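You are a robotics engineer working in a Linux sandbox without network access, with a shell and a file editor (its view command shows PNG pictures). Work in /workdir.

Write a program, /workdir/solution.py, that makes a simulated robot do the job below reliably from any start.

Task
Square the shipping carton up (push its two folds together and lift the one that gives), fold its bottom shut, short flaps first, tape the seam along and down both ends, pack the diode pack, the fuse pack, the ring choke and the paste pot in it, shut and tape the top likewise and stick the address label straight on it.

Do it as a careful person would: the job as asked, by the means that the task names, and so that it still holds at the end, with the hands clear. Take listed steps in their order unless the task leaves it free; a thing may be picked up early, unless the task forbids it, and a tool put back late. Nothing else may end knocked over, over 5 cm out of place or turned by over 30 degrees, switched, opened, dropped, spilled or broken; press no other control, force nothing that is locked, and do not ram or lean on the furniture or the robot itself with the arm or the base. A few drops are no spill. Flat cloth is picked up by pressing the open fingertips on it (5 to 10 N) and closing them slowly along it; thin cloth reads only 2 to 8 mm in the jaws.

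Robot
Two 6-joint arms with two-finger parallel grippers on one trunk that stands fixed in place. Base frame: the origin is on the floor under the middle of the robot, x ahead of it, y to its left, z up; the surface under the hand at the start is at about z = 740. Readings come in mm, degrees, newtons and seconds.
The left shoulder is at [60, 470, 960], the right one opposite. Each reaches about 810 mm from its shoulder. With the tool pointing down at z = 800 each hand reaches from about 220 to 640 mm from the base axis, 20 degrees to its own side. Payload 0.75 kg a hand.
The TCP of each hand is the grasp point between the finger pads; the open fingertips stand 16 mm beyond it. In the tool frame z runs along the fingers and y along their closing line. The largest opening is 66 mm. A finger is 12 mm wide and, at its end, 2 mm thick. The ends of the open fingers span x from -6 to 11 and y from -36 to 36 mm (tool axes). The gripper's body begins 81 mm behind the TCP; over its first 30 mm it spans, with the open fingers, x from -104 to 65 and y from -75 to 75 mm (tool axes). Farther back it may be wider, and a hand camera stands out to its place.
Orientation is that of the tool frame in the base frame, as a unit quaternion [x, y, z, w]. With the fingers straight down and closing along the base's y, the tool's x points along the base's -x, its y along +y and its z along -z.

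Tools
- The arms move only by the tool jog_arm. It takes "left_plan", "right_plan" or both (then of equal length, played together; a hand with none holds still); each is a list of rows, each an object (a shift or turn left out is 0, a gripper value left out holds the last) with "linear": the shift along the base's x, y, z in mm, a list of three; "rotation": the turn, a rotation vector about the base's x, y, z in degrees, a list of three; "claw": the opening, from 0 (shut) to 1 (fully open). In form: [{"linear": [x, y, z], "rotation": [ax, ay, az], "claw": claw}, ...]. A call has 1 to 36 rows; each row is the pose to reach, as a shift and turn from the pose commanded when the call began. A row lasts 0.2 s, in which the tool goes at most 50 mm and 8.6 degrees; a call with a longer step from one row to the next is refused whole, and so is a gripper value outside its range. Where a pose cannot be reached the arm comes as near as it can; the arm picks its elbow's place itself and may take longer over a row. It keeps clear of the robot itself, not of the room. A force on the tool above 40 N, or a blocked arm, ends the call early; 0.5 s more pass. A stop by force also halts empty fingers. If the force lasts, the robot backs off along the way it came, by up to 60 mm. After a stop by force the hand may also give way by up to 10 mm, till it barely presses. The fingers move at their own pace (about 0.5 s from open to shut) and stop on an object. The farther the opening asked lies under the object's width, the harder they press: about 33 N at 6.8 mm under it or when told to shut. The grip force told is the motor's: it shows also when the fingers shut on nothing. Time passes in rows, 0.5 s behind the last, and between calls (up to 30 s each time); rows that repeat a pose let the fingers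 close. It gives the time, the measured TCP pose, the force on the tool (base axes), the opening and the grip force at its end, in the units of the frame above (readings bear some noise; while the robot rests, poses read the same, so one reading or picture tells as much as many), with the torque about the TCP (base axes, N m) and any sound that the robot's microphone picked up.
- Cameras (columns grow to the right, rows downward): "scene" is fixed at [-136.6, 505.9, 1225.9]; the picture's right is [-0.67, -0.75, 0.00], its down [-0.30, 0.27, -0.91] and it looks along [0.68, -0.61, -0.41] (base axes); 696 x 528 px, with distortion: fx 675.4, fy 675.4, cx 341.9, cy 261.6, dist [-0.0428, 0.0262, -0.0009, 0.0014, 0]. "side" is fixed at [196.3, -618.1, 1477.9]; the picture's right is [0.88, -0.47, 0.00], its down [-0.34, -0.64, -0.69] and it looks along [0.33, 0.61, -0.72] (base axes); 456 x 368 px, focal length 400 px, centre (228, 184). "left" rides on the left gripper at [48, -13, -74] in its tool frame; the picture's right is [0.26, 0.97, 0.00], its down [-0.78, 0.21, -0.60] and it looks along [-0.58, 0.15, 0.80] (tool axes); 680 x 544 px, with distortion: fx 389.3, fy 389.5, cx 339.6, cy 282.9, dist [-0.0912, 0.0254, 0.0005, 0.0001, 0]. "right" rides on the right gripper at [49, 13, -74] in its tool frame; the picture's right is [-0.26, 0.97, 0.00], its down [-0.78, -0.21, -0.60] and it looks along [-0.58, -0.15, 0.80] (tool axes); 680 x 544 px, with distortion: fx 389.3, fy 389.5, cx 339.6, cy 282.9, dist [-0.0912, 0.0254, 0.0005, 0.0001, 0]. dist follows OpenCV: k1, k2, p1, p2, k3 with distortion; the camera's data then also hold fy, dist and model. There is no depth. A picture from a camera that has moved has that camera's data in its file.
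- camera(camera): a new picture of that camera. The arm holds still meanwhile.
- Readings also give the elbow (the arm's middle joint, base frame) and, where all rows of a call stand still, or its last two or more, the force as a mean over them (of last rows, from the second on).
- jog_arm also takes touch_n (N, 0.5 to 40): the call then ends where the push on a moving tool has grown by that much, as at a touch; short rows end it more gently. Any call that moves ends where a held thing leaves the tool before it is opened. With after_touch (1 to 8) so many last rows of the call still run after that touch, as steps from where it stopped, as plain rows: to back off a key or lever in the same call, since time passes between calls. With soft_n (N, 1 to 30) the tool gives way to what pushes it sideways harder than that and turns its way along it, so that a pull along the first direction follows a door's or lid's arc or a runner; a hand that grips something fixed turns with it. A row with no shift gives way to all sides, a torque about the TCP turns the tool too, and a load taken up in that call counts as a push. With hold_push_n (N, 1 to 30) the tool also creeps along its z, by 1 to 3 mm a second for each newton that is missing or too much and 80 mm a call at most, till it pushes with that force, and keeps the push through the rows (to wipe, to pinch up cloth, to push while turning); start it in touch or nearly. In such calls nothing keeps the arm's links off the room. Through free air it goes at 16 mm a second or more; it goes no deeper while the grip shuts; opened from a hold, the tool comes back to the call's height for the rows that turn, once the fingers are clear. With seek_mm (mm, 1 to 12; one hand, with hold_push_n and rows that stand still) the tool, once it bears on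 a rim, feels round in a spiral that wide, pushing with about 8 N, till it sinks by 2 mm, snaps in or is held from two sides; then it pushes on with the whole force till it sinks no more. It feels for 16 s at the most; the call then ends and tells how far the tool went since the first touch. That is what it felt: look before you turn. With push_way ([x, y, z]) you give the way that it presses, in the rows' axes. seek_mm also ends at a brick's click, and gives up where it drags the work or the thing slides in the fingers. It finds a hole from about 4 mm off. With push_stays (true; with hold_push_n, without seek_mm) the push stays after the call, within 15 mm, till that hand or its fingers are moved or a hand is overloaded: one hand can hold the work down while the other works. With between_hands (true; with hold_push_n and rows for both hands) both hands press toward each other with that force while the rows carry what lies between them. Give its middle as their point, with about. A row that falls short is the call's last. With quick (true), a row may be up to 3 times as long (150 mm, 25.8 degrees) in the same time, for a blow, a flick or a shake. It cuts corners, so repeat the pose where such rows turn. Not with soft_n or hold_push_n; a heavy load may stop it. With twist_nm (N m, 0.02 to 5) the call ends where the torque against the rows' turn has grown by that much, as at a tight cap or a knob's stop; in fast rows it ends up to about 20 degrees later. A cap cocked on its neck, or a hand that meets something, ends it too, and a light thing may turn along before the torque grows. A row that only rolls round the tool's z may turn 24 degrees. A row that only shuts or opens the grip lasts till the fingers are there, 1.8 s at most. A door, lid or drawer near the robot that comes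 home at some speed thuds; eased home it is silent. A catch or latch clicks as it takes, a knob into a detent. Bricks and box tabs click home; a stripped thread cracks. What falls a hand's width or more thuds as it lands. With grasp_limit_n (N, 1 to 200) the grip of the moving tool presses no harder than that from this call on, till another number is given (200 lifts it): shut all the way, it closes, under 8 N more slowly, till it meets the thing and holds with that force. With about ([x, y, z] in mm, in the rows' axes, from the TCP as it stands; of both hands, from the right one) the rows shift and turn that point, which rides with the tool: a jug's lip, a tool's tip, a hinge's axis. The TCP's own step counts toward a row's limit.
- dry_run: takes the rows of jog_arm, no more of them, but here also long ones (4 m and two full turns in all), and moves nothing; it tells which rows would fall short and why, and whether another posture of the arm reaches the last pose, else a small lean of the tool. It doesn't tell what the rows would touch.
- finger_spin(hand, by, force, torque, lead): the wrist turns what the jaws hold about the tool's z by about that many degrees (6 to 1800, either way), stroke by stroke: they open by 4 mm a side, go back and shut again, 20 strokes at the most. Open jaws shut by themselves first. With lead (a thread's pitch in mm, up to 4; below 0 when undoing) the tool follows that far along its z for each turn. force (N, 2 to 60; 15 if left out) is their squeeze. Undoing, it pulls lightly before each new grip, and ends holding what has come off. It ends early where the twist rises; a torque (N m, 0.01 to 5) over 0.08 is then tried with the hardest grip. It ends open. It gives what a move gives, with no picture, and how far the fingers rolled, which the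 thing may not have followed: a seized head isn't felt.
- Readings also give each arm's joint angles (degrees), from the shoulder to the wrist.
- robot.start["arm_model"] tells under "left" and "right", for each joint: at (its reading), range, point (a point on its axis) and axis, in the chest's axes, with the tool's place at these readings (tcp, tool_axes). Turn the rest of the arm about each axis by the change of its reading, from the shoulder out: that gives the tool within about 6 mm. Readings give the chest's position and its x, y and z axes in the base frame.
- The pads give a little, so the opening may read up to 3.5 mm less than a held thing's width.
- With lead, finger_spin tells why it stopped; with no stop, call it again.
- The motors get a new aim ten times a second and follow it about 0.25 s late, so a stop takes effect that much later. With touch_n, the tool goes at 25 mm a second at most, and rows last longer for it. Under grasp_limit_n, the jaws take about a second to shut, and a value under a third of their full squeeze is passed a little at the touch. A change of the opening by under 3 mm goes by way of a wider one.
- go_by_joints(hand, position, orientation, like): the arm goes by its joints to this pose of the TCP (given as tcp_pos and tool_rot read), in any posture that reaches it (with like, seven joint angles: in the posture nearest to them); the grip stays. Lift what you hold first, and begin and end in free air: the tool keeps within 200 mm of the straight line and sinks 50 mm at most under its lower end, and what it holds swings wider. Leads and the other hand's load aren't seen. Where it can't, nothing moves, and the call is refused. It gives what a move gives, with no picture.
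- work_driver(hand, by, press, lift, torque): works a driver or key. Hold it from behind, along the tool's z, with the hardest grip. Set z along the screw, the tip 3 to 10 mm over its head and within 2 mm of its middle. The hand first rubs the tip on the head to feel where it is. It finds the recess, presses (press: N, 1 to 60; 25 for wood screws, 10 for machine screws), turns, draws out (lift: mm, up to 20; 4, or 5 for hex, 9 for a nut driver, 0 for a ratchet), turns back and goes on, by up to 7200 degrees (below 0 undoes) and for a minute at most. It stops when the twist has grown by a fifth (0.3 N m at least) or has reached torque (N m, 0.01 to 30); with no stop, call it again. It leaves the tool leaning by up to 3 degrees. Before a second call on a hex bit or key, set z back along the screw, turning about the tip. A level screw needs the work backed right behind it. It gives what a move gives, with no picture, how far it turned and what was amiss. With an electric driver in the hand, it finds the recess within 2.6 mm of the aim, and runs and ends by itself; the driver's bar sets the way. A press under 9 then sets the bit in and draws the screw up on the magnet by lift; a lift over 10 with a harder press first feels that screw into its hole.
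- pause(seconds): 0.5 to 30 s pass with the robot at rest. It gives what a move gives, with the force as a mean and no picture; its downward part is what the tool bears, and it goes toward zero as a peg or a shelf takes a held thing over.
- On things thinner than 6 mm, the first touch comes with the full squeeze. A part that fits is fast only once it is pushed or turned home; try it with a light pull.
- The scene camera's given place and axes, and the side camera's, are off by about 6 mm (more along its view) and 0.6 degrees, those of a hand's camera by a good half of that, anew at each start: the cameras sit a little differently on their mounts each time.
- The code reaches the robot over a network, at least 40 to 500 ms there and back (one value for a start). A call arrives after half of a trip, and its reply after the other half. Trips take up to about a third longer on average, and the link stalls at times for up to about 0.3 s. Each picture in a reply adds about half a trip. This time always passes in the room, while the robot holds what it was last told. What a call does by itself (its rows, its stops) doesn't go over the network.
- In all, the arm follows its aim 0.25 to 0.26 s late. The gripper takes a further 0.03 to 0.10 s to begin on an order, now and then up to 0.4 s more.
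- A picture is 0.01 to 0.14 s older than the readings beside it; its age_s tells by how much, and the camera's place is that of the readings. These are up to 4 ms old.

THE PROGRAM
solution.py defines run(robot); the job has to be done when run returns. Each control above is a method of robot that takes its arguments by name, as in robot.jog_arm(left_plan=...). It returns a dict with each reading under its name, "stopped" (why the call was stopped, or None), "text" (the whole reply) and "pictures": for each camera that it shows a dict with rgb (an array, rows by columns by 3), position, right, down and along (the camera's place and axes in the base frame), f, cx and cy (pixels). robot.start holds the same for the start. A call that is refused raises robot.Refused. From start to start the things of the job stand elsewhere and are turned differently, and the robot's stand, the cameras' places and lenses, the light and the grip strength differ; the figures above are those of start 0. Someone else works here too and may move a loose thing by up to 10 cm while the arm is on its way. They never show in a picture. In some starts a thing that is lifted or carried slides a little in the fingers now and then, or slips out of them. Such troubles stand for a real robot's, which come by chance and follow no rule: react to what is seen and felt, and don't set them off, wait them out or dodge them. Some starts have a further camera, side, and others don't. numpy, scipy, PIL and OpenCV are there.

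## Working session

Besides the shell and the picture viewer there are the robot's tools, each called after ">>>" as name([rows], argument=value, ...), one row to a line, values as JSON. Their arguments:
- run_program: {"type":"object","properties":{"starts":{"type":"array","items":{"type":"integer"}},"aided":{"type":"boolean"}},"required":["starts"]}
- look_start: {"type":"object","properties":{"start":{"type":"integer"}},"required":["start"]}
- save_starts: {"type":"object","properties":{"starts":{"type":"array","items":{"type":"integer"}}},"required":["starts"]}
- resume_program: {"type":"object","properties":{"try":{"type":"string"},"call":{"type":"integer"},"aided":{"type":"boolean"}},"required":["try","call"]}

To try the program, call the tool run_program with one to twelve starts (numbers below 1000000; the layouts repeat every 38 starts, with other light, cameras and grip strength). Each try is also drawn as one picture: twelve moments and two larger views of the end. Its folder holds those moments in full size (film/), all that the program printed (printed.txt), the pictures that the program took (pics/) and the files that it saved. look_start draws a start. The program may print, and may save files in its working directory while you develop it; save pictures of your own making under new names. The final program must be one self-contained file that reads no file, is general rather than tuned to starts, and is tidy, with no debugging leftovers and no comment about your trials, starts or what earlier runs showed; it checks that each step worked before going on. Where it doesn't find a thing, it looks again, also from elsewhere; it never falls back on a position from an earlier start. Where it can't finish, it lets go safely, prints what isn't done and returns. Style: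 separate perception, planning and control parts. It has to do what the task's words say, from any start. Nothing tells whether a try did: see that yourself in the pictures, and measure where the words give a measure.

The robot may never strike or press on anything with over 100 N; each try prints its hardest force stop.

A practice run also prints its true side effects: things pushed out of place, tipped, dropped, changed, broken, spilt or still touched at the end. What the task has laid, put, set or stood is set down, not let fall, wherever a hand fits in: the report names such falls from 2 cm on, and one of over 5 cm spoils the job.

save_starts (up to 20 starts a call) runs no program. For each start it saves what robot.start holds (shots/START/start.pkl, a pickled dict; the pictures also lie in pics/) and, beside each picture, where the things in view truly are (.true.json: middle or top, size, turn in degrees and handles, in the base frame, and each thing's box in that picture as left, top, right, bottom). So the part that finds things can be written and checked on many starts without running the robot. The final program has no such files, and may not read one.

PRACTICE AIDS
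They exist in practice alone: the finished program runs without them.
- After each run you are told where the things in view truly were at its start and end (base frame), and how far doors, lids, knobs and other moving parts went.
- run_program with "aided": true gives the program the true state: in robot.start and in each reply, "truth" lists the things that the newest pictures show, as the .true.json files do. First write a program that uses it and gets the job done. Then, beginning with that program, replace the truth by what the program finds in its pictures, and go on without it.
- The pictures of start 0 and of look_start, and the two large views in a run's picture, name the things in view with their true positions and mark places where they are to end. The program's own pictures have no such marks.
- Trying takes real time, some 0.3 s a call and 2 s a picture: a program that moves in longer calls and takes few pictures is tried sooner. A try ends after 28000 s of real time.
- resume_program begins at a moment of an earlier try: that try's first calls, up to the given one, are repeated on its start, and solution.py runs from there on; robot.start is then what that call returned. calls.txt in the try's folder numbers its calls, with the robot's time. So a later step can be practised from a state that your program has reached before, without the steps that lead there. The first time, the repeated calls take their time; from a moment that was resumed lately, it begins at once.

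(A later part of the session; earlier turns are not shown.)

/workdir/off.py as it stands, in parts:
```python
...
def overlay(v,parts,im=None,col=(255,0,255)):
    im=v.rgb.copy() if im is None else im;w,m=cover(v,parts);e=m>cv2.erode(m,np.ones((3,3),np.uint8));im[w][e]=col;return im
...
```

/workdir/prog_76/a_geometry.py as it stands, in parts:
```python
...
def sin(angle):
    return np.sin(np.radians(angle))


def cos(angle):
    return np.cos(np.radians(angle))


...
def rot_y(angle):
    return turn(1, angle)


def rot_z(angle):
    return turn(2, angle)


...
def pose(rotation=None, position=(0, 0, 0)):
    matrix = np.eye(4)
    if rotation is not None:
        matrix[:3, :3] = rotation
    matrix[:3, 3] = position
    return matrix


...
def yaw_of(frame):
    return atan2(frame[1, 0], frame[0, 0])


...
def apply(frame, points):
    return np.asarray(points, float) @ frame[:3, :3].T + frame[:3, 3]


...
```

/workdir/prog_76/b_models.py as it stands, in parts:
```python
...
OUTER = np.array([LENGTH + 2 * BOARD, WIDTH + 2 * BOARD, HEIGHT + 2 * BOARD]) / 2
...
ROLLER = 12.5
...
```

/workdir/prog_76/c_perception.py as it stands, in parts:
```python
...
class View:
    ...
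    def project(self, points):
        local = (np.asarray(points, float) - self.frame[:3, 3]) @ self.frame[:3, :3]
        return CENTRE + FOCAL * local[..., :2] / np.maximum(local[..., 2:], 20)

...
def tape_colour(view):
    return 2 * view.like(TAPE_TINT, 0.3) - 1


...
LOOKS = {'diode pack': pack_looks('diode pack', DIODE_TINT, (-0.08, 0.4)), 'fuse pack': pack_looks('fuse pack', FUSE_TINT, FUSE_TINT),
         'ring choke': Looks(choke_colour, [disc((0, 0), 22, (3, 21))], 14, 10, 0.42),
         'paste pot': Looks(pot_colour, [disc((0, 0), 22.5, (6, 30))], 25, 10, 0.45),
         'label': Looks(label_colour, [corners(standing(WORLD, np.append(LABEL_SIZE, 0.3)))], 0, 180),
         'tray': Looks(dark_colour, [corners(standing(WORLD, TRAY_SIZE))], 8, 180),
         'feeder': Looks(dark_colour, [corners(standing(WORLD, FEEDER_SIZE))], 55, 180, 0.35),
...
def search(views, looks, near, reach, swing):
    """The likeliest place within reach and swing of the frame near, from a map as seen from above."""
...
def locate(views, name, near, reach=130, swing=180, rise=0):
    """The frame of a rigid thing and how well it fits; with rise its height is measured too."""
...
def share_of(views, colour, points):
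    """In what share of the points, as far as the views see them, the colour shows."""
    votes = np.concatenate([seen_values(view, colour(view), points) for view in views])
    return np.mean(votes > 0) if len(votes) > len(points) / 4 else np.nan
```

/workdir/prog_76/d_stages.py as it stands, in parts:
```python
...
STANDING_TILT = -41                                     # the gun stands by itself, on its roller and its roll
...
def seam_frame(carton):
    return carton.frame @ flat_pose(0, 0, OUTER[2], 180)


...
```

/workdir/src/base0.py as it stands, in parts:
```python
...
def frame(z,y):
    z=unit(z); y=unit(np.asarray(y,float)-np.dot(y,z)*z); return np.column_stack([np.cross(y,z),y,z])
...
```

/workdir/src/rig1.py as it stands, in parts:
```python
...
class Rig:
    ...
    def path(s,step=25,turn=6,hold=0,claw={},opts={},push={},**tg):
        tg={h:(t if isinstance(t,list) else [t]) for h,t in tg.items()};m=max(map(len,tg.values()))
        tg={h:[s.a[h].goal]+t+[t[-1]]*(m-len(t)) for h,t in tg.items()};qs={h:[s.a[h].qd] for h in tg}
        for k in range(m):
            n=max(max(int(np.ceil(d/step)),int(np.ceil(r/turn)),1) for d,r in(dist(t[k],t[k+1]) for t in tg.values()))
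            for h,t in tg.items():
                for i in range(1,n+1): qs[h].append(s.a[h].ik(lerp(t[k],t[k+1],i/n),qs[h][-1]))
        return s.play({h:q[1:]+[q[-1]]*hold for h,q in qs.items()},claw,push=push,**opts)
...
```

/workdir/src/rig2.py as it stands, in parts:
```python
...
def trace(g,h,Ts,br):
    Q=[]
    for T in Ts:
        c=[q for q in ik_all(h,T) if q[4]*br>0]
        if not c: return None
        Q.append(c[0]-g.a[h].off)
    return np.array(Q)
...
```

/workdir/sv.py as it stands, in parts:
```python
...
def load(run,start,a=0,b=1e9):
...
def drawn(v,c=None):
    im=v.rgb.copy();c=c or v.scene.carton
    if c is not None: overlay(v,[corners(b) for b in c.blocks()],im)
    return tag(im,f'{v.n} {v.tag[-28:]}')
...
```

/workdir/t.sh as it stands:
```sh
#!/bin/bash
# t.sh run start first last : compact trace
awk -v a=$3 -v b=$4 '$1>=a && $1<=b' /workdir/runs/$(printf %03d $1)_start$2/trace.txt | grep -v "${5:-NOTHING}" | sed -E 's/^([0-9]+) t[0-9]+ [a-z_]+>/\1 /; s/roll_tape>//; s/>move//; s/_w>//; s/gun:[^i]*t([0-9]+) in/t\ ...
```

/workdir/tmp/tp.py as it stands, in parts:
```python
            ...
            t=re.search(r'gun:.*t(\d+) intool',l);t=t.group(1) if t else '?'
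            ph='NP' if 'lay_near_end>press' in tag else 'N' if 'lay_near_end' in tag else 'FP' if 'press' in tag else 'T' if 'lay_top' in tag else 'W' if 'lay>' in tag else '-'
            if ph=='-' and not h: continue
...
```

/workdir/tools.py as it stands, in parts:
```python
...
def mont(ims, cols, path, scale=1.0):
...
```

```bash
cd /workdir && cat > tmp/v1.py <<'E'
import sys,pickle
sys.path.insert(0,'/workdir')
from sv import *
import sv
print([n for n in dir(sv) if not n.startswith('_')][:10])
E
sed -n 1,60p sv.py; ./t.sh 76 36 614 660 | cut -c1-220; sed -n 335,372p prog/c_perception.py
```

```text
"""sv.py run start first last [scale]: the pictures of those calls with the believed carton drawn in"""
from off import *
import b_models
def rich(x):
    if isinstance(x,tuple) and len(x)==3 and isinstance(x[0],str) and x[0]=='@':
        o=object.__new__(getattr(b_models,x[1])); vars(o).update({k:rich(v) for k,v in x[2].items()}); return o
    if isinstance(x,dict): return {k:rich(v) for k,v in x.items()}
    return x
def load(run,start,a=0,b=1e9):
    out=[]
    for s in pickle.load(open(rundir(run,start)+'/shots.pkl','rb')):
        if a<=s['n']<=b:
            s['pic']['rgb']=cv2.imdecode(s['pic'].pop('jpg'),1)
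            v=View(s['cam'],s['pic'],s['readings'],s['frame'],s['arms']);v.truth=s['truth'];v.n=s['n'];v.stage=s['stage'];v.tag=s['tag'];v.scene=rich(pickle.loads(s['scene']));v.fresh=s['fresh']
            if s['tint'] is not None: v.balance(s['tint'])
            out.append(v)
    return out
def drawn(v,c=None):
    im=v.rgb.copy();c=c or v.scene.carton
    if c is not None: overlay(v,[corners(b) for b in c.blocks()],im)
    return tag(im,f'{v.n} {v.tag[-28:]}')
if __name__=='__main__':
    a=sys.argv[1:];V=load(*map(int,a[:4]));mont([drawn(v) for v in V],min(len(V),3),'tmp/a.png',float(a[4]) if len(a)>4 else .6)
614 move |r [569 -227 1068] e[-1 1 4] F[-14 0 -3] g15.1/33 btf=2 c[418 -240 856]y0t90 t90 tool[-77 23 -35] M0.10
615 roll |r [564 -117 1057] e[-2 1 4] F[-15 -5 -2] g15.1/34 btf=2 c[418 -240 856]y0t90 t90 tool[-77 23 -34] M0.07
616 settle |r [567 -119 1054] e[2 -1 1] F[0 0 -1] g15.1/33 btf=2 c[418 -240 856]y0t90 t90 tool[-76 24 -35] M0.10
617 settle |r [566 -119 1052] e[1 -1 -1] F[5 2 -2] g15.1/33 btf=2 c[418 -240 856]y0t90 t89 tool[-76 23 -35] M0.16
618 settle |r [566 -118 1052] e[0 0 -1] F[0 0 -6] g15.1/33 btf=2 c[418 -240 856]y0t90 t89 tool[-76 23 -35] M0.13
619 roll |r [559 -118 1046] e[3 0 -10] F[18 4 -8] g15.1/33 btf=2 c[418 -240 856]y0t90 t89 tool[-77 23 -35] M0.10
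620 press>roll |r [549 -118 1051] e[2 0 -10] F[18 4 -8] g15.1/34 btf=2 c[417 -240 856]y0t90 t89 tool[-77 23 -34] M-0.65
621 press>roll |r [548 -118 1052] e[2 0 -9] F[16 2 -10] g15.2/34 btf=2 c[417 -240 856]y0t90 t89 tool[-76 24 -34] M-0.97
622 press>roll |r [548 -118 1052] e[2 0 -9] F[20 3 -9] g15.2/33 btf=2 c[417 -240 856]y0t90 t89 tool[-76 24 -35] M-1.14
623 roll |r [549 -118 1062] e[2 0 -10] F[8 1 -12] g15.2/33 btf=2 c[417 -240 856]y0t90 t89 tool[-76 24 -35] M-0.96
624 lay>roll |r [548 -117 1092] e[2 1 -9] F[8 1 -12] g15.2/33 btf=2 c[417 -240 856]y0t90 t89 tool[-76 24 -35] M-1.00 heard: rip
625 roll |r [531 -124 1124] e[8 -6 -5] F[19 5 -4] g15.2/32 btf=2 c[417 -240 856]y0t90 t89 tool[-77 24 -34] M-0.54
626 roll |r [529 -124 1100] e[6 -6 -16] F[6 0 -1] g15.2/33 btf=2 c[417 -240 856]y0t90 t88 tool[-76 24 -35] M-0.54
627 lay_top><genexpr>>lay>roll |r [494 -129 1083] e[13 -12 -18] F[20 3 -6] g16.9/33 c[410 -237 856]y2t90 t90 tool[-76 28 -33] M-1.17
628 lay_top><genexpr>>lay>roll |r [494 -130 1083] e[13 -12 -18] F[16 2 -5] g16.9/33 c[410 -237 856]y2t90 t90 tool[-76 28 -33] M-1.00
629 lay_top><genexpr>>lay>roll |r [493 -130 1081] e[12 -13 -19] F[17 2 -3] g16.9/33 c[410 -237 856]y2t90 t90 tool[-77 28 -32] M-0.99
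630 withdraw |r [497 -133 1119] e[4 -3 -7] F[6 1 -10] g15.3/34 c[410 -237 856]y2t90 t91 tool[-79 23 -31] M-0.32
631 withdraw |r [495 -130 1164] e[2 0 -7] F[3 0 -9] g15.1/33 c[410 -237 856]y2t90 t91 tool[-79 22 -30] M0.20
632 withdraw>return_gun>fetch_gun>stand_gun>hang_gun |r [423 -394 1016] e[0 -1 -4] F[2 1 0] g15.1/33 c[410 -237 856]y2t90 t94 tool[-79 22 -29] M0.08 heard: snap
633 withdraw>return_gun>fetch_gun>stand_gun |r [541 -437 939] e[1 -1 -3] F[-9 4 0] g15.1/33 c[410 -237 856]y2t90 t94 tool[-77 20 -29] M-0.20
634 withdraw>return_gun>fetch_gun>stand_gun |r [541 -437 925] e[1 -1 -3] F[-10 3 0] g15.1/32 c[410 -237 856]y2t90 t94 tool[-76 20 -29] M-0.17
635 withdraw>return_gun>fetch_gun>stand_gun |r [541 -436 910] e[1 -1 -2] F[-8 2 0] g15.1/33 c[410 -237 856]y2t90 t94 tool[-76 21 -30] M-0.19
636 withdraw>return_gun>fetch_gun>stand_gun |r [543 -437 900] e[3 -1 2] F[-8 3 7] g15.1/33 c[410 -237 856]y2t90 t94 tool[-76 21 -30] M0.20
637 withdraw>return_gun>fetch_gun>stand_gun |r [548 -432 898] e[8 4 14] F[1 4 19] g15.1/34 c[410 -237 856]y2t90 t91 tool[-76 18 -34] M0.59
638 withdraw>return_gun>fetch_gun>stand_gun |r [542 -431 899] e[2 5 1] F[11 -2 -1] g15.1/33 c[410 -237 856]y2t90 t90 tool[-76 19 -34] M0.13
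639 withdraw>return_gun>fetch_gun>stand_gun>stay |r [542 -431 899] e[2 5 1] F[0 0 0] g44.4/0 c[410 -237 856]y2t90 t90 tool[-76 19 -34] M0.02
640 withdraw>return_gun>fetch_gun>stand_gun>leave |r [510 -523 893] e[1 -2 -4] F[-5 5 4] g44.4/0 c[410 -237 856]y2t90 t90 tool[-72 15 64] M-0.02
642 withdraw>return_gun>fetch_gun>find_gun>find>look>travel |r [464 -548 1040] e[1 -1 -4] F[2 0 -4] g66.0/0 btf=2 c[410 -237 856]y2t90 
645 withdraw>return_gun>fetch_gun>grip_gun>travel |r [485 -533 879] e[0 1 -3] F[1 -1 3] g43.9/0 c[410 -237 856]y2t90 t90 tool[-49 18 81] M-0.03
647 withdraw>return_gun>fetch_gun>grip_gun |r [513 -461 879] e[-1 0 -3] F[7 -4 -8] g43.9/0 c[410 -237 856]y2t90 t90 tool[-50 19 4] M-0.02
648 withdraw>return_gun>fetch_gun>grip_gun>settle |r [513 -461 882] e[-1 0 0] F[2 -1 -6] g43.9/0 c[410 -237 856]y2t90 t90 tool[-52 21 3] M0.01
649 withdraw>return_gun>fetch_gun>grip_gun |r [518 -450 882] e[-1 0 0] F[5 -5 -8] g43.9/0 c[410 -237 856]y2t90 t90 tool[-52 21 -9] M0.03
650 withdraw>return_gun>fetch_gun>grip_gun>close>stay |r [518 -450 882] e[0 0 0] F[4 -2 -2] g21.7/33 c[410 -237 856]y2t90 t90 tool[-53 20 -8] M-0.06
651 withdraw>return_gun>fetch_gun>hang_gun |r [404 -404 1019] e[0 0 1] F[8 -3 -10] g21.7/33 c[410 -237 856]y2t90 t90 tool[-54 20 -8] M0.13
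652 withdraw>return_gun>hang_gun |r [530 -494 1019] e[1 -1 2] F[-9 6 -1] g21.7/33 c[410 -237 856]y2t90 t90 tool[-54 21 -8] M0.09
653 withdraw>return_gun |r [474 -356 865] e[1 1 2] F[14 1 -4] g21.7/33 c[410 -237 856]y2t90 t37 tool[-57 19 -9] M0.26
654 withdraw>return_gun |r [387 -501 744] e[0 -1 2] F[1 -1 11] g21.8/33 c[410 -237 856]y2t90 t0 tool[-57 16 -9] M-0.09
655 withdraw>return_gun>stay |r [385 -501 742] e[-2 0 0] F[-4 0 3] g43.9/0 c[410 -237 856]y2t90 t0 tool[-59 16 -11] M0.06
656 withdraw>return_gun>leave |r [388 -501 823] e[0 -1 0] F[0 0 -5] g43.9/0 c[410 -237 856]y2t90 t0 tool[-57 16 70] M0.01
657 withdraw>return_gun>find_gun>find>look>travel |r [324 -483 993] e[0 0 2] F[2 -1 -5] g65.6/0 btf=2 c[410 -237 856]y2t90 
659 withdraw>stay |l [363 -169 908] e[0 0 1] F[0 0 4] g65.9/0 btf=2 c[410 -237 856]y2t90 
660 withdraw |l [347 -140 933] e[2 1 -5] F[7 -17 -1] g65.9/0 btf=2 c[410 -237 856]y2t90 
        pixels = view.project(plane).astype(np.float32)
        votes = votes + cv2.remap((looks.colour(view) * view.seen).astype(np.float32), pixels, None, cv2.INTER_LINEAR)
        counts = counts + cv2.remap(view.seen.astype(np.float32), pixels, None, cv2.INTER_LINEAR)
    above = (votes / (counts + 0.3)).astype(np.float32)
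    found = []
    for turned in np.arange(-min(swing, looks.period / 2), min(swing, looks.period / 2 - 1) + 1, 10):
        mask = np.zeros((2 * half + 1,) * 2, np.uint8)
        for part in looks.parts:
            outline = (part @ (rot_z(turned) @ near[:3, :3]).T)[:, :2] / cell + half
            cv2.fillConvexPoly(mask, cv2.convexHull(outline.round().astype(np.int32)), 1)
        rim = cv2.dilate(mask, np.ones((7, 7), np.uint8)) - mask
        match = cv2.matchTemplate(above, (mask / mask.sum() - 0.7 * rim / rim.sum()).astype(np.float32), cv2.TM_CCORR)
        _, best, _, corner = cv2.minMaxLoc(match)
        found.append((best, *(np.array(corner) + half - border) * cell, turned))
    return nudged(near, max(found)[1:])


def locate(views, name, near, reach=130, swing=180, rise=0):
    """The frame of a rigid thing and how well it fits; with rise its height is measured too."""
    if not views:
        return near, -1.0
    looks, centre = LOOKS[name].centred(), pose(None, LOOKS[name].centre)
    start = search(views, looks, near @ centre, reach, swing) if reach else near @ centre
    values, quality = fit(views, looks.colour, lambda v: [apply(nudged(start, v), part) for part in looks.parts],
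                          (6, 6, 4 * (looks.period > 10), rise), 5)
    return nudged(start, values) @ inverse(centre), quality


def giving_way(views, middle):
    """The flat carton's frame with x toward the fold that gives: the slots of its upper side lie nearer the other."""
    def light(along):
        slot = [(along, side * across, 11) for side in (-1, 1) for across in range(55, 111, 2)]
        lines = [np.concatenate([seen_values(view, view.light, apply(middle, np.add(slot, shift * X))) for view in views])
                 for shift in range(-6, 7)]
        return min(line.mean() if len(line) > 10 else np.nan for line in lines)
    return middle @ flat_pose(0, 0, 0, 180) if light(30) < light(-30) - 0.25 else middle
```

```bash
cd /workdir && grep -n -A12 "^def tape_colour" prog/c_perception.py; grep -n -A10 "^def share_of" prog/c_perception.py; cat > tmp/v1.py <<'E'
from sv import *
from c_perception import *
from d_stages import seam_frame
V=load(76,36,305,317)
ims=[]
for v in V:
    print(v.n,v.tag)
V=V[-2:]
for v in V:
    c=v.scene.carton
    pts=apply(seam_frame(c), np.outer(np.linspace(-90, 90, 40), X))
    im=drawn(v)
    for p in v.project(pts): cv2.circle(im,tuple(int(x) for x in p),1,(0,0,255),-1)
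    ims.append(im)
    m=tape_colour(v)
    ims.append(np.dstack([((m+1)*127).clip(0,255).astype(np.uint8)]*3))
    print(share_of([v],tape_colour,pts),c.up)
mont(ims,2,'tmp/a.png',.8)
E
./py tmp/v1.py; grep -n -B3 "not taped" runs/076_start36/out.txt | cut -c1-250 | head -30
```

```text
201:def tape_colour(view):
202-    return 2 * view.like(TAPE_TINT, 0.3) - 1
203-
204-
205-def filled(votes):
206-    """The patches that have the votes, with their holes filled and with the pixel that blur takes from their edge."""
207-    mask = cv2.morphologyEx((votes > 0.5).astype(np.uint8), cv2.MORPH_CLOSE, np.ones((7, 7), np.uint8))
208-    outlines, _ = cv2.findContours(mask, cv2.RETR_EXTERNAL, cv2.CHAIN_APPROX_SIMPLE)
209-    return 2 * cv2.dilate(cv2.drawContours(mask, outlines, -1, 1, -1), np.ones((3, 3), np.uint8)).astype(np.float32) - 1
210-
211-
212-def pack_colour(lit, shaded):
213-    def colour(view):
443:def share_of(views, colour, points):
444-    """In what share of the points, as far as the views see them, the colour shows."""
445-    votes = np.concatenate([seen_values(view, colour(view), points) for view in views])
446-    return np.mean(votes > 0) if len(votes) > len(points) / 4 else np.nan
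311 tape>return_gun>find_gun>find>look>init
314 tape>see>see_carton>look>init
316 tape>see>see_carton>look>init
1.0 (90.0, 90.0, 90.0, 90.0)
1.0 (90.0, 90.0, 90.0, 90.0)
22-270 !! ['heard: rip, rip']
23-281 !! ['heard: snap']
24-316   see mine[ 419 -245  855]y-2 sk88 up[90 90 90 90] -> mine[ 422 -247  855]y-2 sk88 up[90 90 40 92] | true  c[ 424 -248  856]y-1t90
25:TROUBLE the seam is not taped shut @ 316 tape>_t
--
29-387 !! ['heard: rip, rip, rip, rip']
30-399 !! ['heard: snap']
31-434   see mine[ 423 -246  855]y-1 sk88 up[90 90 90 90] -> mine[ 428 -246  855]y0 sk88 up[90 90 43 92] | true btf=2 c[ 430 -247  856]y1t90
32:TROUBLE the seam is not taped shut @ 434 tape>_t
--
37-504 !! ['heard: rip, rip, rip']
38-515 !! ['heard: snap']
39-549   see mine[ 429 -244  855]y1 sk88 up[90 90 90 90] -> mine[ 431 -246  855]y1 sk88 up[90 90 43 92] | true  c[ 433 -247  856]y1t90
40:TROUBLE the seam is not taped shut @ 549 tape>_t
```

View /workdir/tmp/a.png

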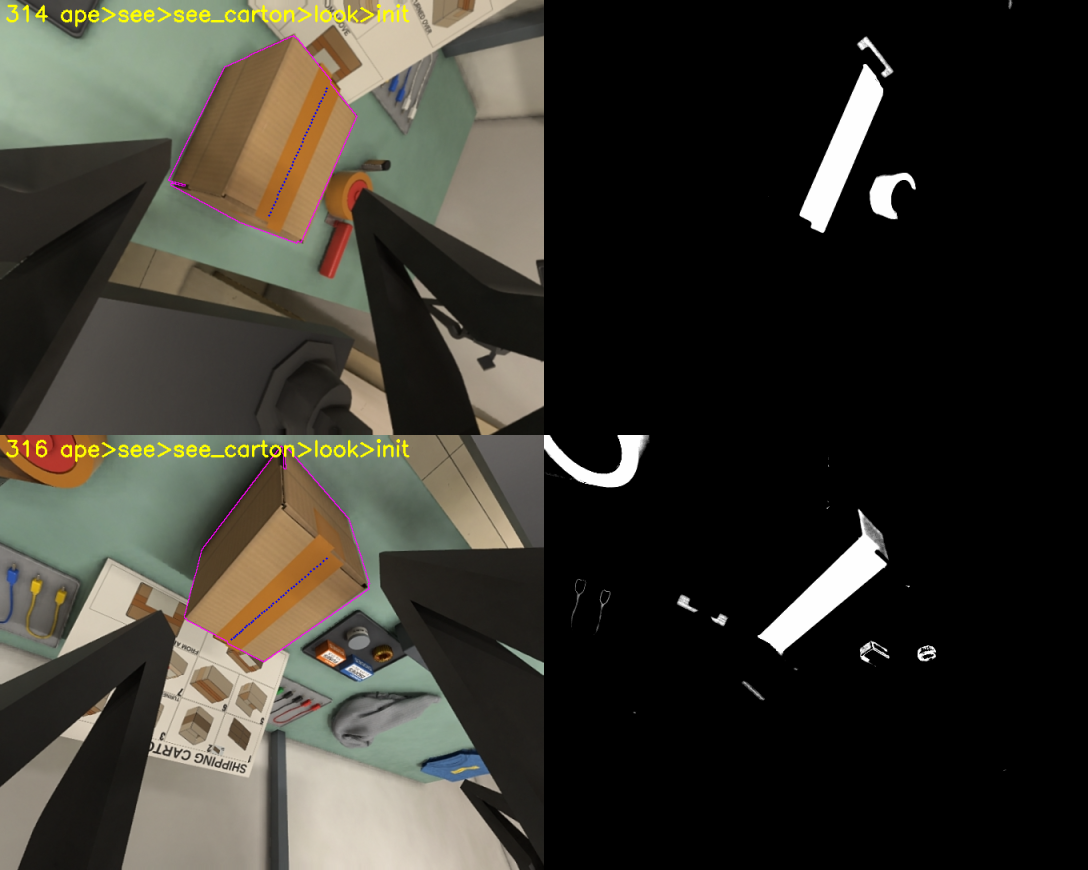

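```bash
cd /workdir && cat tmp/tr.py
```

```text
import re,sys,glob,numpy as np
def lat(l):
    m=re.search(r'gun:\[([^\]]*)\]y(-?\d+)t(\d+) intool',l); c=re.search(r' c\[([^\]]*)\]y(-?\d+)',l)
    if not(m and c): return None
    G=np.array(m.group(1).split(),float)+.5*np.array([1,-1,1]); C=np.array(c.group(1).split(),float)+.5*np.array([1,-1,1]); y=np.radians((float(c.group(2))+90)%180-90); t=float(m.group(3))
    n=np.array([-np.sin(y),np.cos(y),0]); return (G-C)@n-71.75+143*np.sin(np.radians(t-90)),t,C[2]<820
rows=[]
for run in sys.argv[1:]:
  for d in sorted(glob.glob(f'runs/{int(run):03d}_start*'),key=lambda s:int(s.split('start')[1])):
    L=open(d+'/trace.txt').readlines(); heard=''
    for l in L:
        if 'roll_tape>press' in l: heard+=l
        if 'roll_tape>lay>' in l:
            r=lat(l); M=re.search(r' M(-?[\d.]+)',l)
            if r: rows.append((r[0],'rip' in heard+l,f"{run}/{d.split('start')[1]}",r[1],'T' if r[2] else 'B',abs(float(M.group(1))) if M else 0))
            heard=''
print(' '.join(f"{a:.0f}{'+' if ok else 'NO'}({w}{t:.0f}{'' if ok else f' {n} M{M}'})" for a,ok,n,t,w,M in sorted(rows)))
```

```bash
cd /workdir && for s in 34 67 60 32; do echo "== $s"; grep -E "lay_near_end" runs/076_start$s/trace.txt | awk '{print $1}' > tmp/ids.txt; ./t.sh 76 $s 1 2000 | grep -E "lay_near_end" | head -$([ $s = 34 ] && echo 25 || echo 9) | cut -c1-170 | sed 's/lay_near_end>//'; done; grep -E "^316 " runs/076_start65/trace.txt
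```

```text
== 34
299 roll |r [127 -101 1021] e[1 0 -5] F[0 0 3] g15.6/23 c[417 -232 856]y-1t90 t87 tool[-65 22 -36] M0.35
300 press>roll |r [143 -102 1019] e[2 -1 -7] F[-4 -5 -6] g15.6/23 c[417 -232 856]y-1t90 t87 tool[-66 21 -36] M0.62
301 press>roll |r [146 -102 1020] e[5 -1 -6] F[-6 -7 0] g15.9/23 c[417 -232 856]y-1t90 t88 tool[-65 19 -38] M0.83
302 press>roll |r [147 -102 1021] e[6 -2 -5] F[-8 -4 1] g16.5/23 c[417 -232 856]y-1t90 t90 tool[-66 17 -41] M0.99
303 press>roll |r [149 -102 1019] e[8 -1 -7] F[-5 -2 -8] g16.9/23 c[417 -232 856]y-1t90 t90 tool[-66 16 -40] M1.16
304 roll |r [149 -103 1011] e[8 -2 -5] F[-6 2 5] g17.5/23 c[417 -232 856]y-1t90 t90 tool[-67 15 -40] M1.07
305 roll |r [151 -103 1001] e[10 -2 -5] F[-5 1 4] g17.9/23 c[417 -232 856]y-1t90 t90 tool[-67 14 -39] M1.08
306 roll |r [151 -103 993] e[10 -2 -4] F[-5 2 5] g18.4/23 c[418 -232 856]y-1t90 t90 tool[-67 13 -39] M1.08
408 roll |r [112 -105 1001] e[-1 -2 -3] F[0 1 4] g15.5/23 btf=2 c[418 -231 856]y-1t90 t85 tool[-67 22 -36] M0.38
409 press>roll |r [128 -105 1002] e[0 -2 -3] F[-6 -6 2] g15.6/23 btf=2 c[418 -231 856]y-1t90 t86 tool[-66 21 -36] M0.63
410 press>roll |r [129 -105 1001] e[2 -1 -3] F[-6 -7 2] g15.7/23 btf=2 c[418 -231 856]y-1t90 t87 tool[-66 20 -38] M0.80
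411 press>roll |r [130 -104 1001] e[3 -1 -4] F[-9 -4 -6] g16.3/23 c[418 -231 856]y-1t90 t87 tool[-66 18 -38] M1.02
412 roll |r [134 -105 992] e[7 -2 -2] F[-4 2 4] g16.5/23 c[424 -232 856]y0t90 t90 tool[-65 16 -43] M0.83
413 roll |r [135 -106 983] e[8 -2 -2] F[-5 2 4] g16.5/23 c[424 -232 856]y0t90 t90 tool[-65 17 -43] M0.92
414 roll |r [136 -106 974] e[9 -3 -1] F[-4 2 5] g16.5/23 c[426 -232 856]y1t90 t90 tool[-66 16 -43] M0.84
521 roll |r [106 -116 984] e[2 -1 -4] F[1 1 3] g15.6/23 c[427 -231 856]y1t90 t86 tool[-65 21 -35] M0.36
522 press>roll |r [122 -115 984] e[3 -1 -4] F[-6 -5 3] g15.6/23 c[427 -231 856]y1t90 t86 tool[-65 21 -34] M0.60
523 press>roll |r [123 -115 984] e[3 -1 -4] F[-7 -5 2] g15.8/23 c[427 -231 856]y1t90 t87 tool[-64 20 -34] M0.73 heard: rip
524 press>roll |r [125 -115 984] e[5 0 -4] F[-5 -2 -9] g16.1/23 c[427 -232 856]y1t90 t88 tool[-64 19 -38] M0.90
525 roll |r [127 -115 975] e[7 -1 -3] F[-3 2 4] g16.3/23 c[428 -232 856]y1t90 t91 tool[-63 17 -42] M0.82
526 roll |r [126 -116 965] e[6 -1 -3] F[-4 2 5] g16.3/23 c[428 -232 856]y1t90 t92 tool[-64 16 -43] M0.75
527 roll |r [126 -116 956] e[7 -2 -3] F[-3 2 5] g16.3/23 c[428 -232 856]y1t90 t91 tool[-64 16 -42] M0.81
528 roll |r [247 -113 1054] e[3 -1 -3] F[0 0 -13] g16.3/23 c[432 -232 856]y2t90 t86 tool[-59 21 -41] M0.43 heard: snap
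529 roll |r [213 -113 1069] e[3 0 -2] F[9 6 -8] g15.8/23 c[432 -232 856]y2t90 t87 tool[-60 23 -38] M0.12
929 roll |r [163 -91 967] e[0 0 -1] F[2 2 4] g15.3/23 c[426 -255 787]y172t90 t85 tool[-64 24 -34] M0.38
== 67
252 roll |r [115 -113 985] e[0 1 -4] F[1 3 3] g15.2/23 btf=-2 c[419 -248 856]y-1t90 t86 tool[-57 15 -33] M0.34
253 press>roll |r [130 -114 985] e[0 0 -4] F[-7 -3 -4] g15.2/21 btf=-2 c[419 -248 856]y-1t90 t86 tool[-57 15 -34] M0.53
254 press>roll |r [133 -114 983] e[2 0 -6] F[-5 -4 -8] g15.6/22 btf=-2 c[419 -248 856]y-1t90 t88 tool[-56 13 -37] M0.71 heard: rip
255 press>roll |r [134 -113 984] e[4 1 -5] F[-8 -2 -6] g15.7/22 c[420 -248 856]y-1t90 t88 tool[-56 13 -37] M0.97
256 roll |r [135 -114 976] e[5 0 -3] F[-4 2 3] g15.9/22 c[422 -248 856]y-1t90 t91 tool[-55 11 -40] M0.80
257 roll |r [137 -115 967] e[6 -1 -2] F[-2 2 2] g15.9/22 c[422 -248 856]y-1t90 t91 tool[-56 11 -41] M0.86
258 roll |r [136 -115 957] e[5 -1 -3] F[-2 4 2] g15.9/22 c[422 -247 856]y0t90 t91 tool[-55 11 -41] M0.83
259 roll |r [256 -119 1056] e[0 -1 -2] F[-2 -1 -12] g16.0/22 c[424 -247 856]y0t90 t86 tool[-57 12 -39] M0.44 heard: snap
260 roll |r [221 -117 1071] e[0 0 -2] F[9 6 -8] g15.5/22 c[424 -247 856]y0t90 t87 tool[-59 14 -35] M0.12
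== 60
316 roll |r [129 -102 1021] e[0 -1 -1] F[0 1 3] g15.6/23 btf=-3 c[404 -243 856]y-2t90 t90 tool[-55 16 -39] M0.33
317 press>roll |r [145 -103 1018] e[1 -1 -4] F[-5 -4 -6] g15.6/24 btf=-3 c[404 -243 856]y-2t90 t90 tool[-56 16 -39] M0.67
318 press>roll |r [148 -103 1019] e[4 -2 -3] F[-6 -6 0] g15.7/24 btf=-2 c[404 -243 856]y-2t90 t91 tool[-55 14 -41] M0.94 heard: rip
319 press>roll |r [148 -103 1018] e[4 -1 -4] F[-6 -2 -6] g16.1/24 btf=-2 c[405 -243 856]y-2t90 t92 tool[-55 13 -42] M1.07 heard: rip
320 roll |r [149 -103 1010] e[5 -2 -2] F[-3 2 4] g16.1/24 btf=-2 c[405 -243 856]y-2t90 t92 tool[-55 13 -42] M1.00
321 roll |r [148 -102 1000] e[4 -1 -2] F[-4 1 3] g16.2/24 btf=-2 c[405 -243 856]y-2t90 t92 tool[-55 13 -43] M0.95
322 roll |r [149 -103 991] e[5 -2 -2] F[-3 2 4] g16.2/24 btf=-2 c[405 -243 856]y-2t90 t92 tool[-55 12 -42] M0.96 heard: rip
323 roll |r [254 -105 1059] e[-2 1 -1] F[-10 -4 0] g16.2/24 btf=-2 c[406 -243 856]y-2t90 t89 tool[-57 10 -43] M0.47 heard: snap
324 roll |r [223 -105 1077] e[0 -1 0] F[8 6 -6] g15.6/25 btf=-2 c[406 -243 856]y-2t90 t90 tool[-57 13 -40] M0.16
== 32
322 roll |r [128 -97 1020] e[1 0 -3] F[0 1 3] g15.3/24 btf=-2 c[405 -238 856]y-3t90 t88 tool[-55 14 -37] M0.35
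323 press>roll |r [145 -98 1020] e[3 0 -3] F[-4 -7 0] g15.4/24 btf=-2 c[405 -238 856]y-3t90 t88 tool[-56 14 -38] M0.67
324 press>roll |r [147 -98 1020] e[5 -1 -3] F[-7 -4 0] g15.6/24 btf=-2 c[405 -238 856]y-3t90 t90 tool[-55 13 -40] M0.93
325 press>roll |r [148 -98 1019] e[6 0 -4] F[-7 -5 0] g15.9/24 btf=-2 c[405 -238 856]y-3t90 t90 tool[-55 12 -41] M0.99 heard: rip
326 press>roll |r [147 -97 1019] e[5 0 -4] F[-9 -3 -1] g15.9/24 btf=-2 c[405 -238 856]y-3t90 t90 tool[-55 11 -42] M1.12
327 roll |r [149 -98 1010] e[7 -1 -3] F[-3 1 4] g16.0/23 c[406 -238 856]y-3t90 t91 tool[-55 10 -42] M1.02 heard: rip
328 roll |r [148 -98 1000] e[6 -1 -3] F[-6 2 4] g16.0/24 c[406 -238 856]y-3t90 t90 tool[-55 10 -43] M1.00
329 roll |r [149 -98 992] e[7 -1 -2] F[-4 3 4] g16.0/24 c[406 -238 856]y-3t90 t90 tool[-55 10 -42] M1.00 heard: rip
330 roll |r [253 -101 1058] e[-1 0 -2] F[-8 -4 -2] g16.0/24 c[407 -238 856]y-2t90 t88 tool[-57 10 -42] M0.48 heard: snap
316 t759 tape>roll_tape>lay_near_end>roll>move |r [132 -113 995] e[7 -4 -4] F[-6 1 4] g16.1/25  c[ 414 -231  856]y0t90  gun:[ 194 -173  985]y-8t91 intool[-60  16 -42] M0.94
```

```bash
cd /workdir && cat > tmp/tn.py <<'E'
import re,sys,glob,numpy as np
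def geo(l):
    m=re.search(r'gun:\[([^\]]*)\]y(-?\d+)t(\d+) intool',l); c=re.search(r' c\[([^\]]*)\]y(-?\d+)',l)
    if not(m and c): return None
    G=np.array(m.group(1).split(),float)+.5*np.array([1,-1,1]); C=np.array(c.group(1).split(),float)+.5*np.array([1,-1,1]); cy=(float(c.group(2))+90)%180-90; y=np.radians(cy); t=float(m.group(3))
    gy=float(m.group(2))-cy
    n=np.array([-np.sin(y),np.cos(y),0]); 
    M=re.search(r' M(-?[\d.]+)',l)
    return (G-C)@n,gy,t,C[2]<820,float(M.group(1))
for run in sys.argv[1:]:
  for d in sorted(glob.glob(f'runs/{int(run):03d}_start*'),key=lambda s:int(s.split('start')[1])):
    out=[]
    for l in open(d+'/trace.txt'):
        if 'lay_near_end' in l:
            g=geo(l)
            if g and len(out)<8: out.append(f"{g[0]:.0f}/{g[1]:.0f}/{g[2]:.0f}:{g[4]*100:.0f}{'r' if 'rip' in l else ''}"); T=g[3]
        elif out: print(run,d.split('start')[1],'T' if T else 'B',' '.join(out)); out=[]
E
python tmp/tn.py 76
```

```text
76 31 B 70/-1/90:44 70/-1/90:74 69/-1/90:100r 66/-4/92:83r 65/-4/92:86 64/-4/92:87r 67/-8/89:66 65/-5/89:11
76 31 T 66/0/89:36 67/0/89:81r 67/0/89:107 67/0/89:113 61/-5/91:109r 60/-5/91:107 60/-5/91:106 65/-10/88:69
76 32 B 74/-1/88:35 73/-2/88:67 70/-4/90:93 70/-5/90:99r 69/-5/90:112 67/-6/91:102r 67/-6/90:100 68/-6/90:100r
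76 32 T 73/-1/87:38 72/-1/87:73r 72/-1/87:101 72/-1/88:116 65/-7/90:105r 65/-7/90:98 64/-7/89:92 69/-14/87:56
76 33 B 70/-1/88:35 69/-1/88:72 69/-1/88:91r 71/-4/89:116 70/-4/89:100r 70/-4/89:104 69/-5/89:114r 71/-11/87:51
76 33 T 72/-2/88:37 72/-1/88:71 73/-2/88:110r 72/-2/89:114r 72/-2/88:106 72/-2/88:105r 73/-6/88:59r 72/-4/89:11
76 34 B 73/-3/87:35 72/-3/87:62 69/-5/88:83 66/-6/90:99 66/-7/90:116 65/-6/90:107 66/-6/90:108 66/-6/90:108
76 34 B 69/-2/85:38 69/-2/86:63 67/-5/87:80 67/-5/87:102 65/-10/90:83 64/-10/90:92 67/-11/90:84
76 34 B 70/-1/86:36 71/-1/86:60 71/-1/87:73r 68/-4/88:90 63/-8/91:82 62/-8/92:75 62/-8/91:81 68/-16/86:43
76 34 T 75/-2/85:38 77/-1/86:72 76/-2/86:97r 75/-2/87:108 68/-8/89:91r 67/-9/89:100 66/-9/89:96 70/-16/86:42
76 35 B 75/-1/85:46 75/-1/86:74r 79/-2/86:93 77/-2/86:109 74/-4/87:96r 73/-4/87:88 74/-4/86:93r 71/-10/87:49
76 35 T 69/-1/87:35 71/-1/87:72 71/-1/88:113r 71/-2/87:109r 70/-2/88:118 69/-2/88:110r 70/-5/88:66 70/-1/89:11
76 36 B 78/-1/89:35 77/-1/89:75 79/-3/89:92r 79/-3/89:108 78/-4/90:94r 77/-4/90:95 78/-4/90:88r 78/-7/88:58
76 36 B 79/-1/88:35 76/1/93:68r 76/1/93:85 74/-1/94:86 77/-2/94:99 79/-3/94:88r 79/-3/94:84 78/-3/94:80r
76 36 B 79/-2/88:42 78/-2/88:62 78/-2/88:82r 77/-3/88:89 75/-3/88:79r 75/-3/88:78 75/-3/89:76r 74/-8/87:65
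76 36 B 73/1/85:44 79/0/86:81r 79/0/85:93r 77/0/86:82 77/0/86:84 76/-1/86:88r 72/-9/87:64 75/-9/87:12
76 36 T 74/-1/88:36 75/-1/89:76 75/-2/89:109r 76/-1/89:105r 75/-1/89:110 74/-2/89:113r 74/-6/88:71r 74/-3/89:13
76 44 B 71/-1/90:39 72/-1/90:70r 72/-1/90:83 75/-2/90:99 76/-4/90:81r 76/-4/90:86 75/-4/90:84r 71/-12/88:57
76 44 T 70/0/87:29 70/0/87:66 70/0/87:102r 70/-1/87:121 69/-1/87:118 69/-2/87:113r 69/-2/87:115 71/-5/88:67r
76 51 B 78/-1/89:35 77/0/88:66 77/-1/89:99r 78/-2/89:83r 78/-2/89:83 78/-2/89:84r 77/-7/88:58 76/-8/88:13
76 51 T 75/-1/88:37 76/-1/89:74r 76/-1/88:98 75/-1/88:117 76/-1/89:119r 75/-1/89:130 74/-2/89:124r 73/-11/88:60
76 54 B 82/-1/89:37 79/-1/89:49 80/-2/89:70r 80/-2/89:93 81/-4/90:77r 81/-4/90:75 81/-4/90:75 78/-6/89:44r
76 54 T 73/-1/89:33 73/0/89:78 73/-1/89:107r 73/-1/89:120 72/-2/90:116r 70/-3/90:107 68/-4/91:105r 71/-12/88:64
76 60 B 76/-1/90:33 76/-1/90:67 73/-3/91:94r 72/-4/92:107r 71/-5/92:100 72/-4/92:95 72/-4/92:96r 74/-7/89:47
76 60 T 72/1/88:39 73/1/88:73 72/0/88:93r 72/0/88:122 65/-6/91:103r 64/-6/90:98 63/-6/90:107 68/-9/88:48
76 65 B 63/-1/86:38 63/-1/86:63 60/-3/89:88 60/-4/88:91 64/-5/88:102 58/-8/91:94 61/-9/91:99 62/-10/91:94
76 67 B 80/-2/86:34 78/-2/86:53 75/-5/88:71r 75/-5/88:97 71/-8/91:80 70/-8/91:86 72/-9/91:83 72/-16/86:44
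76 67 T 77/-2/85:30 76/-2/85:80 76/-2/86:103r 75/-2/86:104 75/-3/86:113r 71/-6/87:97 67/-9/89:94 66/-9/88:90
```

```bash
cd /workdir && cat > tmp/v1.py <<'E'
from sv import *
from c_perception import *
from d_stages import *
V=load(76,65,362,372)
sc=V[0].scene
g=sc.gun
print(g.round(1), yaw_of(g))
st=pose(rot_z(yaw_of(g))@rot_y(90)@rot_z(STANDING_TILT),(*g[:2,3],sc.table+ROLLER))
ims=[]
for v in V:
    f,q=locate([v],'gun',st,0)
    print(v.n,q,(f-st)[:3,3].round(),np.degrees(np.arctan2(f[1,2],f[0,2])).round())
    im=v.rgb.copy()
    overlay(v,[apply(st,p) for p in LOOKS['gun'].parts],im)
    ims.append(im)
mont(ims,3,'tmp/a.png',.5)
E
./py tmp/v1.py
```

```text
[[  -0.3    0.9    0.   496.4]
 [  -0.9   -0.3    0.  -507.6]
 [   0.     0.     1.   769.1]
 [   0.     0.     0.     1. ]] -110.08801425638785
363 -1.0 [75.  2.  0.] -146.0
365 -1.0 [0. 0. 0.] -110.0
367 0.0 [129.  40.   0.] -138.0
369 0.0 [76. 68.  0.] -98.0
371 -1.0 [0. 0. 0.] -110.0
```

View /workdir/tmp/a.png

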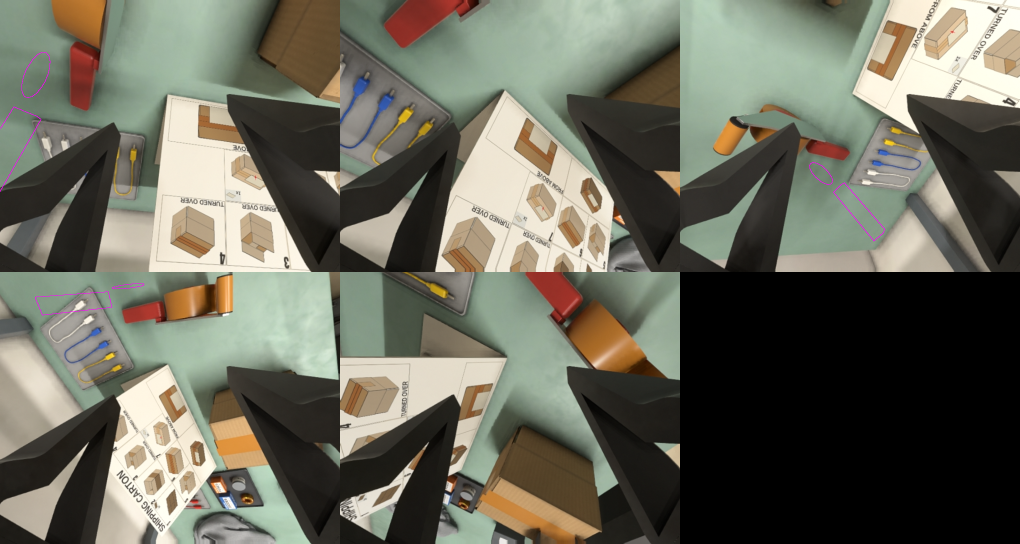

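```bash
cd /workdir && for r in 070 071 072 073 074 075 076; do n=$(ls -d runs/${r}_start* 2>/dev/null | wc -l); echo "run $r: $n starts"; for d in runs/${r}_start*; do grep -E "left the tool" $d/trace.txt | awk -v d=$d '{print d, $1,$2,$3}' | cut -c1-150; done; done; grep -E "^34[123] " runs/076_start65/trace.txt | cut -c1-330
```

```text
run 070: 8 starts
run 071: 12 starts
run 072: 12 starts
run 073: 3 starts
run 074: 12 starts
run 075: 8 starts
run 076: 12 starts
341 t821 recover>withdraw>return_gun>fetch_gun>hang_gun>move |r [433 -389 1017] e[0 0 -1] F[ 8 -2 -10] g21.6/25  c[ 417 -232  856]y1t90  gun:[ 445 -416  959]y153t90 intool[-55  21  -6] M0.11
342 t824 recover>withdraw>return_gun>hang_gun>move |r [530 -495 1020] e[1 -1 2] F[-9 5 -2] g21.6/25  c[ 417 -232  856]y1t90  gun:[ 543 -521  962]y9t90 intool[-55  21  -5] M0.04
343 t827 recover>withdraw>return_gun>move |r [542 -465 958] e[0 0 0] F[-3 1 3] g0.3/19  c[ 417 -232  856]y1t90  gun:[ 522 -483  789]y164t90 intool[-167  -16   18] M0.01
```

```bash
cd /workdir && grep -E "left the tool|slipped" runs/07[0-6]_start*/out.txt | cut -c1-200; grep -E "^343 " runs/076_start65/calls.txt | cut -c1-400; ls runs/076_start65
```

```text
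runs/072_start10/out.txt:469 !! ['stopped in row 5 (right hand): the held thing left the tool; the commanded pose is now the measured one']
runs/072_start10/out.txt:TROUBLE stopped in row 5 (right hand): the held thing left the tool; the commanded pose is now the measured one @ 469 pack>fetch_good>take>move>_t
runs/072_start7/out.txt:244 !! ['stopped in row 25 (right hand): the held thing left the tool; the commanded pose is now the measured one']
runs/072_start7/out.txt:TROUBLE stopped in row 25 (right hand): the held thing left the tool; the commanded pose is now the measured one @ 244 recover>withdraw>return_gun>move>_t
runs/074_start7/out.txt:582 !! ['stopped in row 5 (right hand): the held thing left the tool; the commanded pose is now the measured one']
runs/074_start7/out.txt:TROUBLE stopped in row 5 (right hand): the held thing left the tool; the commanded pose is now the measured one @ 582 pack>fetch_good>take>move>_t
runs/076_start36/out.txt:685 !! ['stopped in row 11 (right hand): the held thing left the tool; the commanded pose is now the measured one']
runs/076_start36/out.txt:TROUBLE stopped in row 11 (right hand): the held thing left the tool; the commanded pose is now the measured one @ 685 tape>fetch_gun>raise_gun>move>_t
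runs/076_start36/out.txt:713 !! ['stopped in row 11 (right hand): the held thing left the tool; the commanded pose is now the measured one']
runs/076_start36/out.txt:TROUBLE stopped in row 11 (right hand): the held thing left the tool; the commanded pose is now the measured one @ 713 tape>fetch_gun>raise_gun>move>_t
runs/076_start60/out.txt:485 !! ['stopped in row 1 (right hand): the held thing left the tool; the commanded pose is now the measured one']
runs/076_start60/out.txt:TROUBLE stopped in row 1 (right hand): the held thing left the tool; the commanded pose is now the measured one @ 485 pack>put_in>travel>_t
runs/076_start65/out.txt:343 !! ['stopped in row 10 (right hand): the held thing left the tool; the commanded pose is now the measured one']
runs/076_start65/out.txt:TROUBLE stopped in row 10 (right hand): the held thing left the tool; the commanded pose is now the measured one @ 343 recover>withdraw>return_gun>move>_t
343 827.1 s jog_arm
calls.txt
film
film.png
out.txt
pics
printed.txt
shots.pkl
solution.py
states.pkl
trace.txt
```

```bash
cd /workdir && cat > tmp/v2.py <<'E'
import sys
from sv import *
from c_perception import *
from d_stages import *
run=int(sys.argv[1]); rows=[]
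for start in map(int,sys.argv[2:]):
    V=[v for v in load(run,start) if v.stage>=9 and v.scene.carton is not None and v.scene.carton.standing]
    row=[]
    for lo,hi in ((9,15),(17,18)):
      for end in (-1,1):
        best=None
        for v in V:
            if not lo<=v.stage<=hi: continue
            c=v.scene.carton
            p=apply(c.frame,np.array([end*OUTER[0]/2,0,OUTER[2]/2])); n=c.frame[:3,0]*end
            d=v.frame[:3,3]-p; s=d@n/np.linalg.norm(d)
            px=v.project(p[None])[0]
            if 60<px[0]<620 and 60<px[1]<480 and v.seen[int(px[1]),int(px[0])] and (best is None or s>best[0]): best=(s,v)
        if best is None or best[0]<0.05: row.append(np.zeros((170,170,3),np.uint8)); continue
        v=best[1]; c=v.scene.carton
        ys,zs=np.meshgrid(np.arange(-85,85),OUTER[2]/2+np.arange(85,-85,-1))
        P=apply(c.frame,np.dstack([np.full(ys.shape,end*OUTER[0]/2),ys,zs]).reshape(-1,3)).reshape(170,170,3)
        im=cv2.remap(v.rgb,v.project(P).astype(np.float32),None,cv2.INTER_LINEAR)
        im=np.clip(im*1.5,0,255).astype(np.uint8)
        for z in (0,40,OUTER[2]-40,OUTER[2]): cv2.line(im,(0,int(85+OUTER[2]/2-z)),(14,int(85+OUTER[2]/2-z)),(255,0,255),1)
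        cv2.putText(im,f'{start}:{v.n} {best[0]:.1f}',(2,12),0,.4,(255,255,0),1)
        row.append(im)
    rows.append(np.hstack(row))
print(OUTER)
h=(len(rows)+1)//2
rows+= [rows[0]*0]*(2*h-len(rows))
cv2.imwrite('tmp/a.png',np.hstack([np.vstack(rows[:h]),np.vstack(rows[h:])])[...,::-1])
E
./py tmp/v2.py 76 31 32 33 35 44 51 54 67
```

```text
[103.5  73.5  49. ]
```

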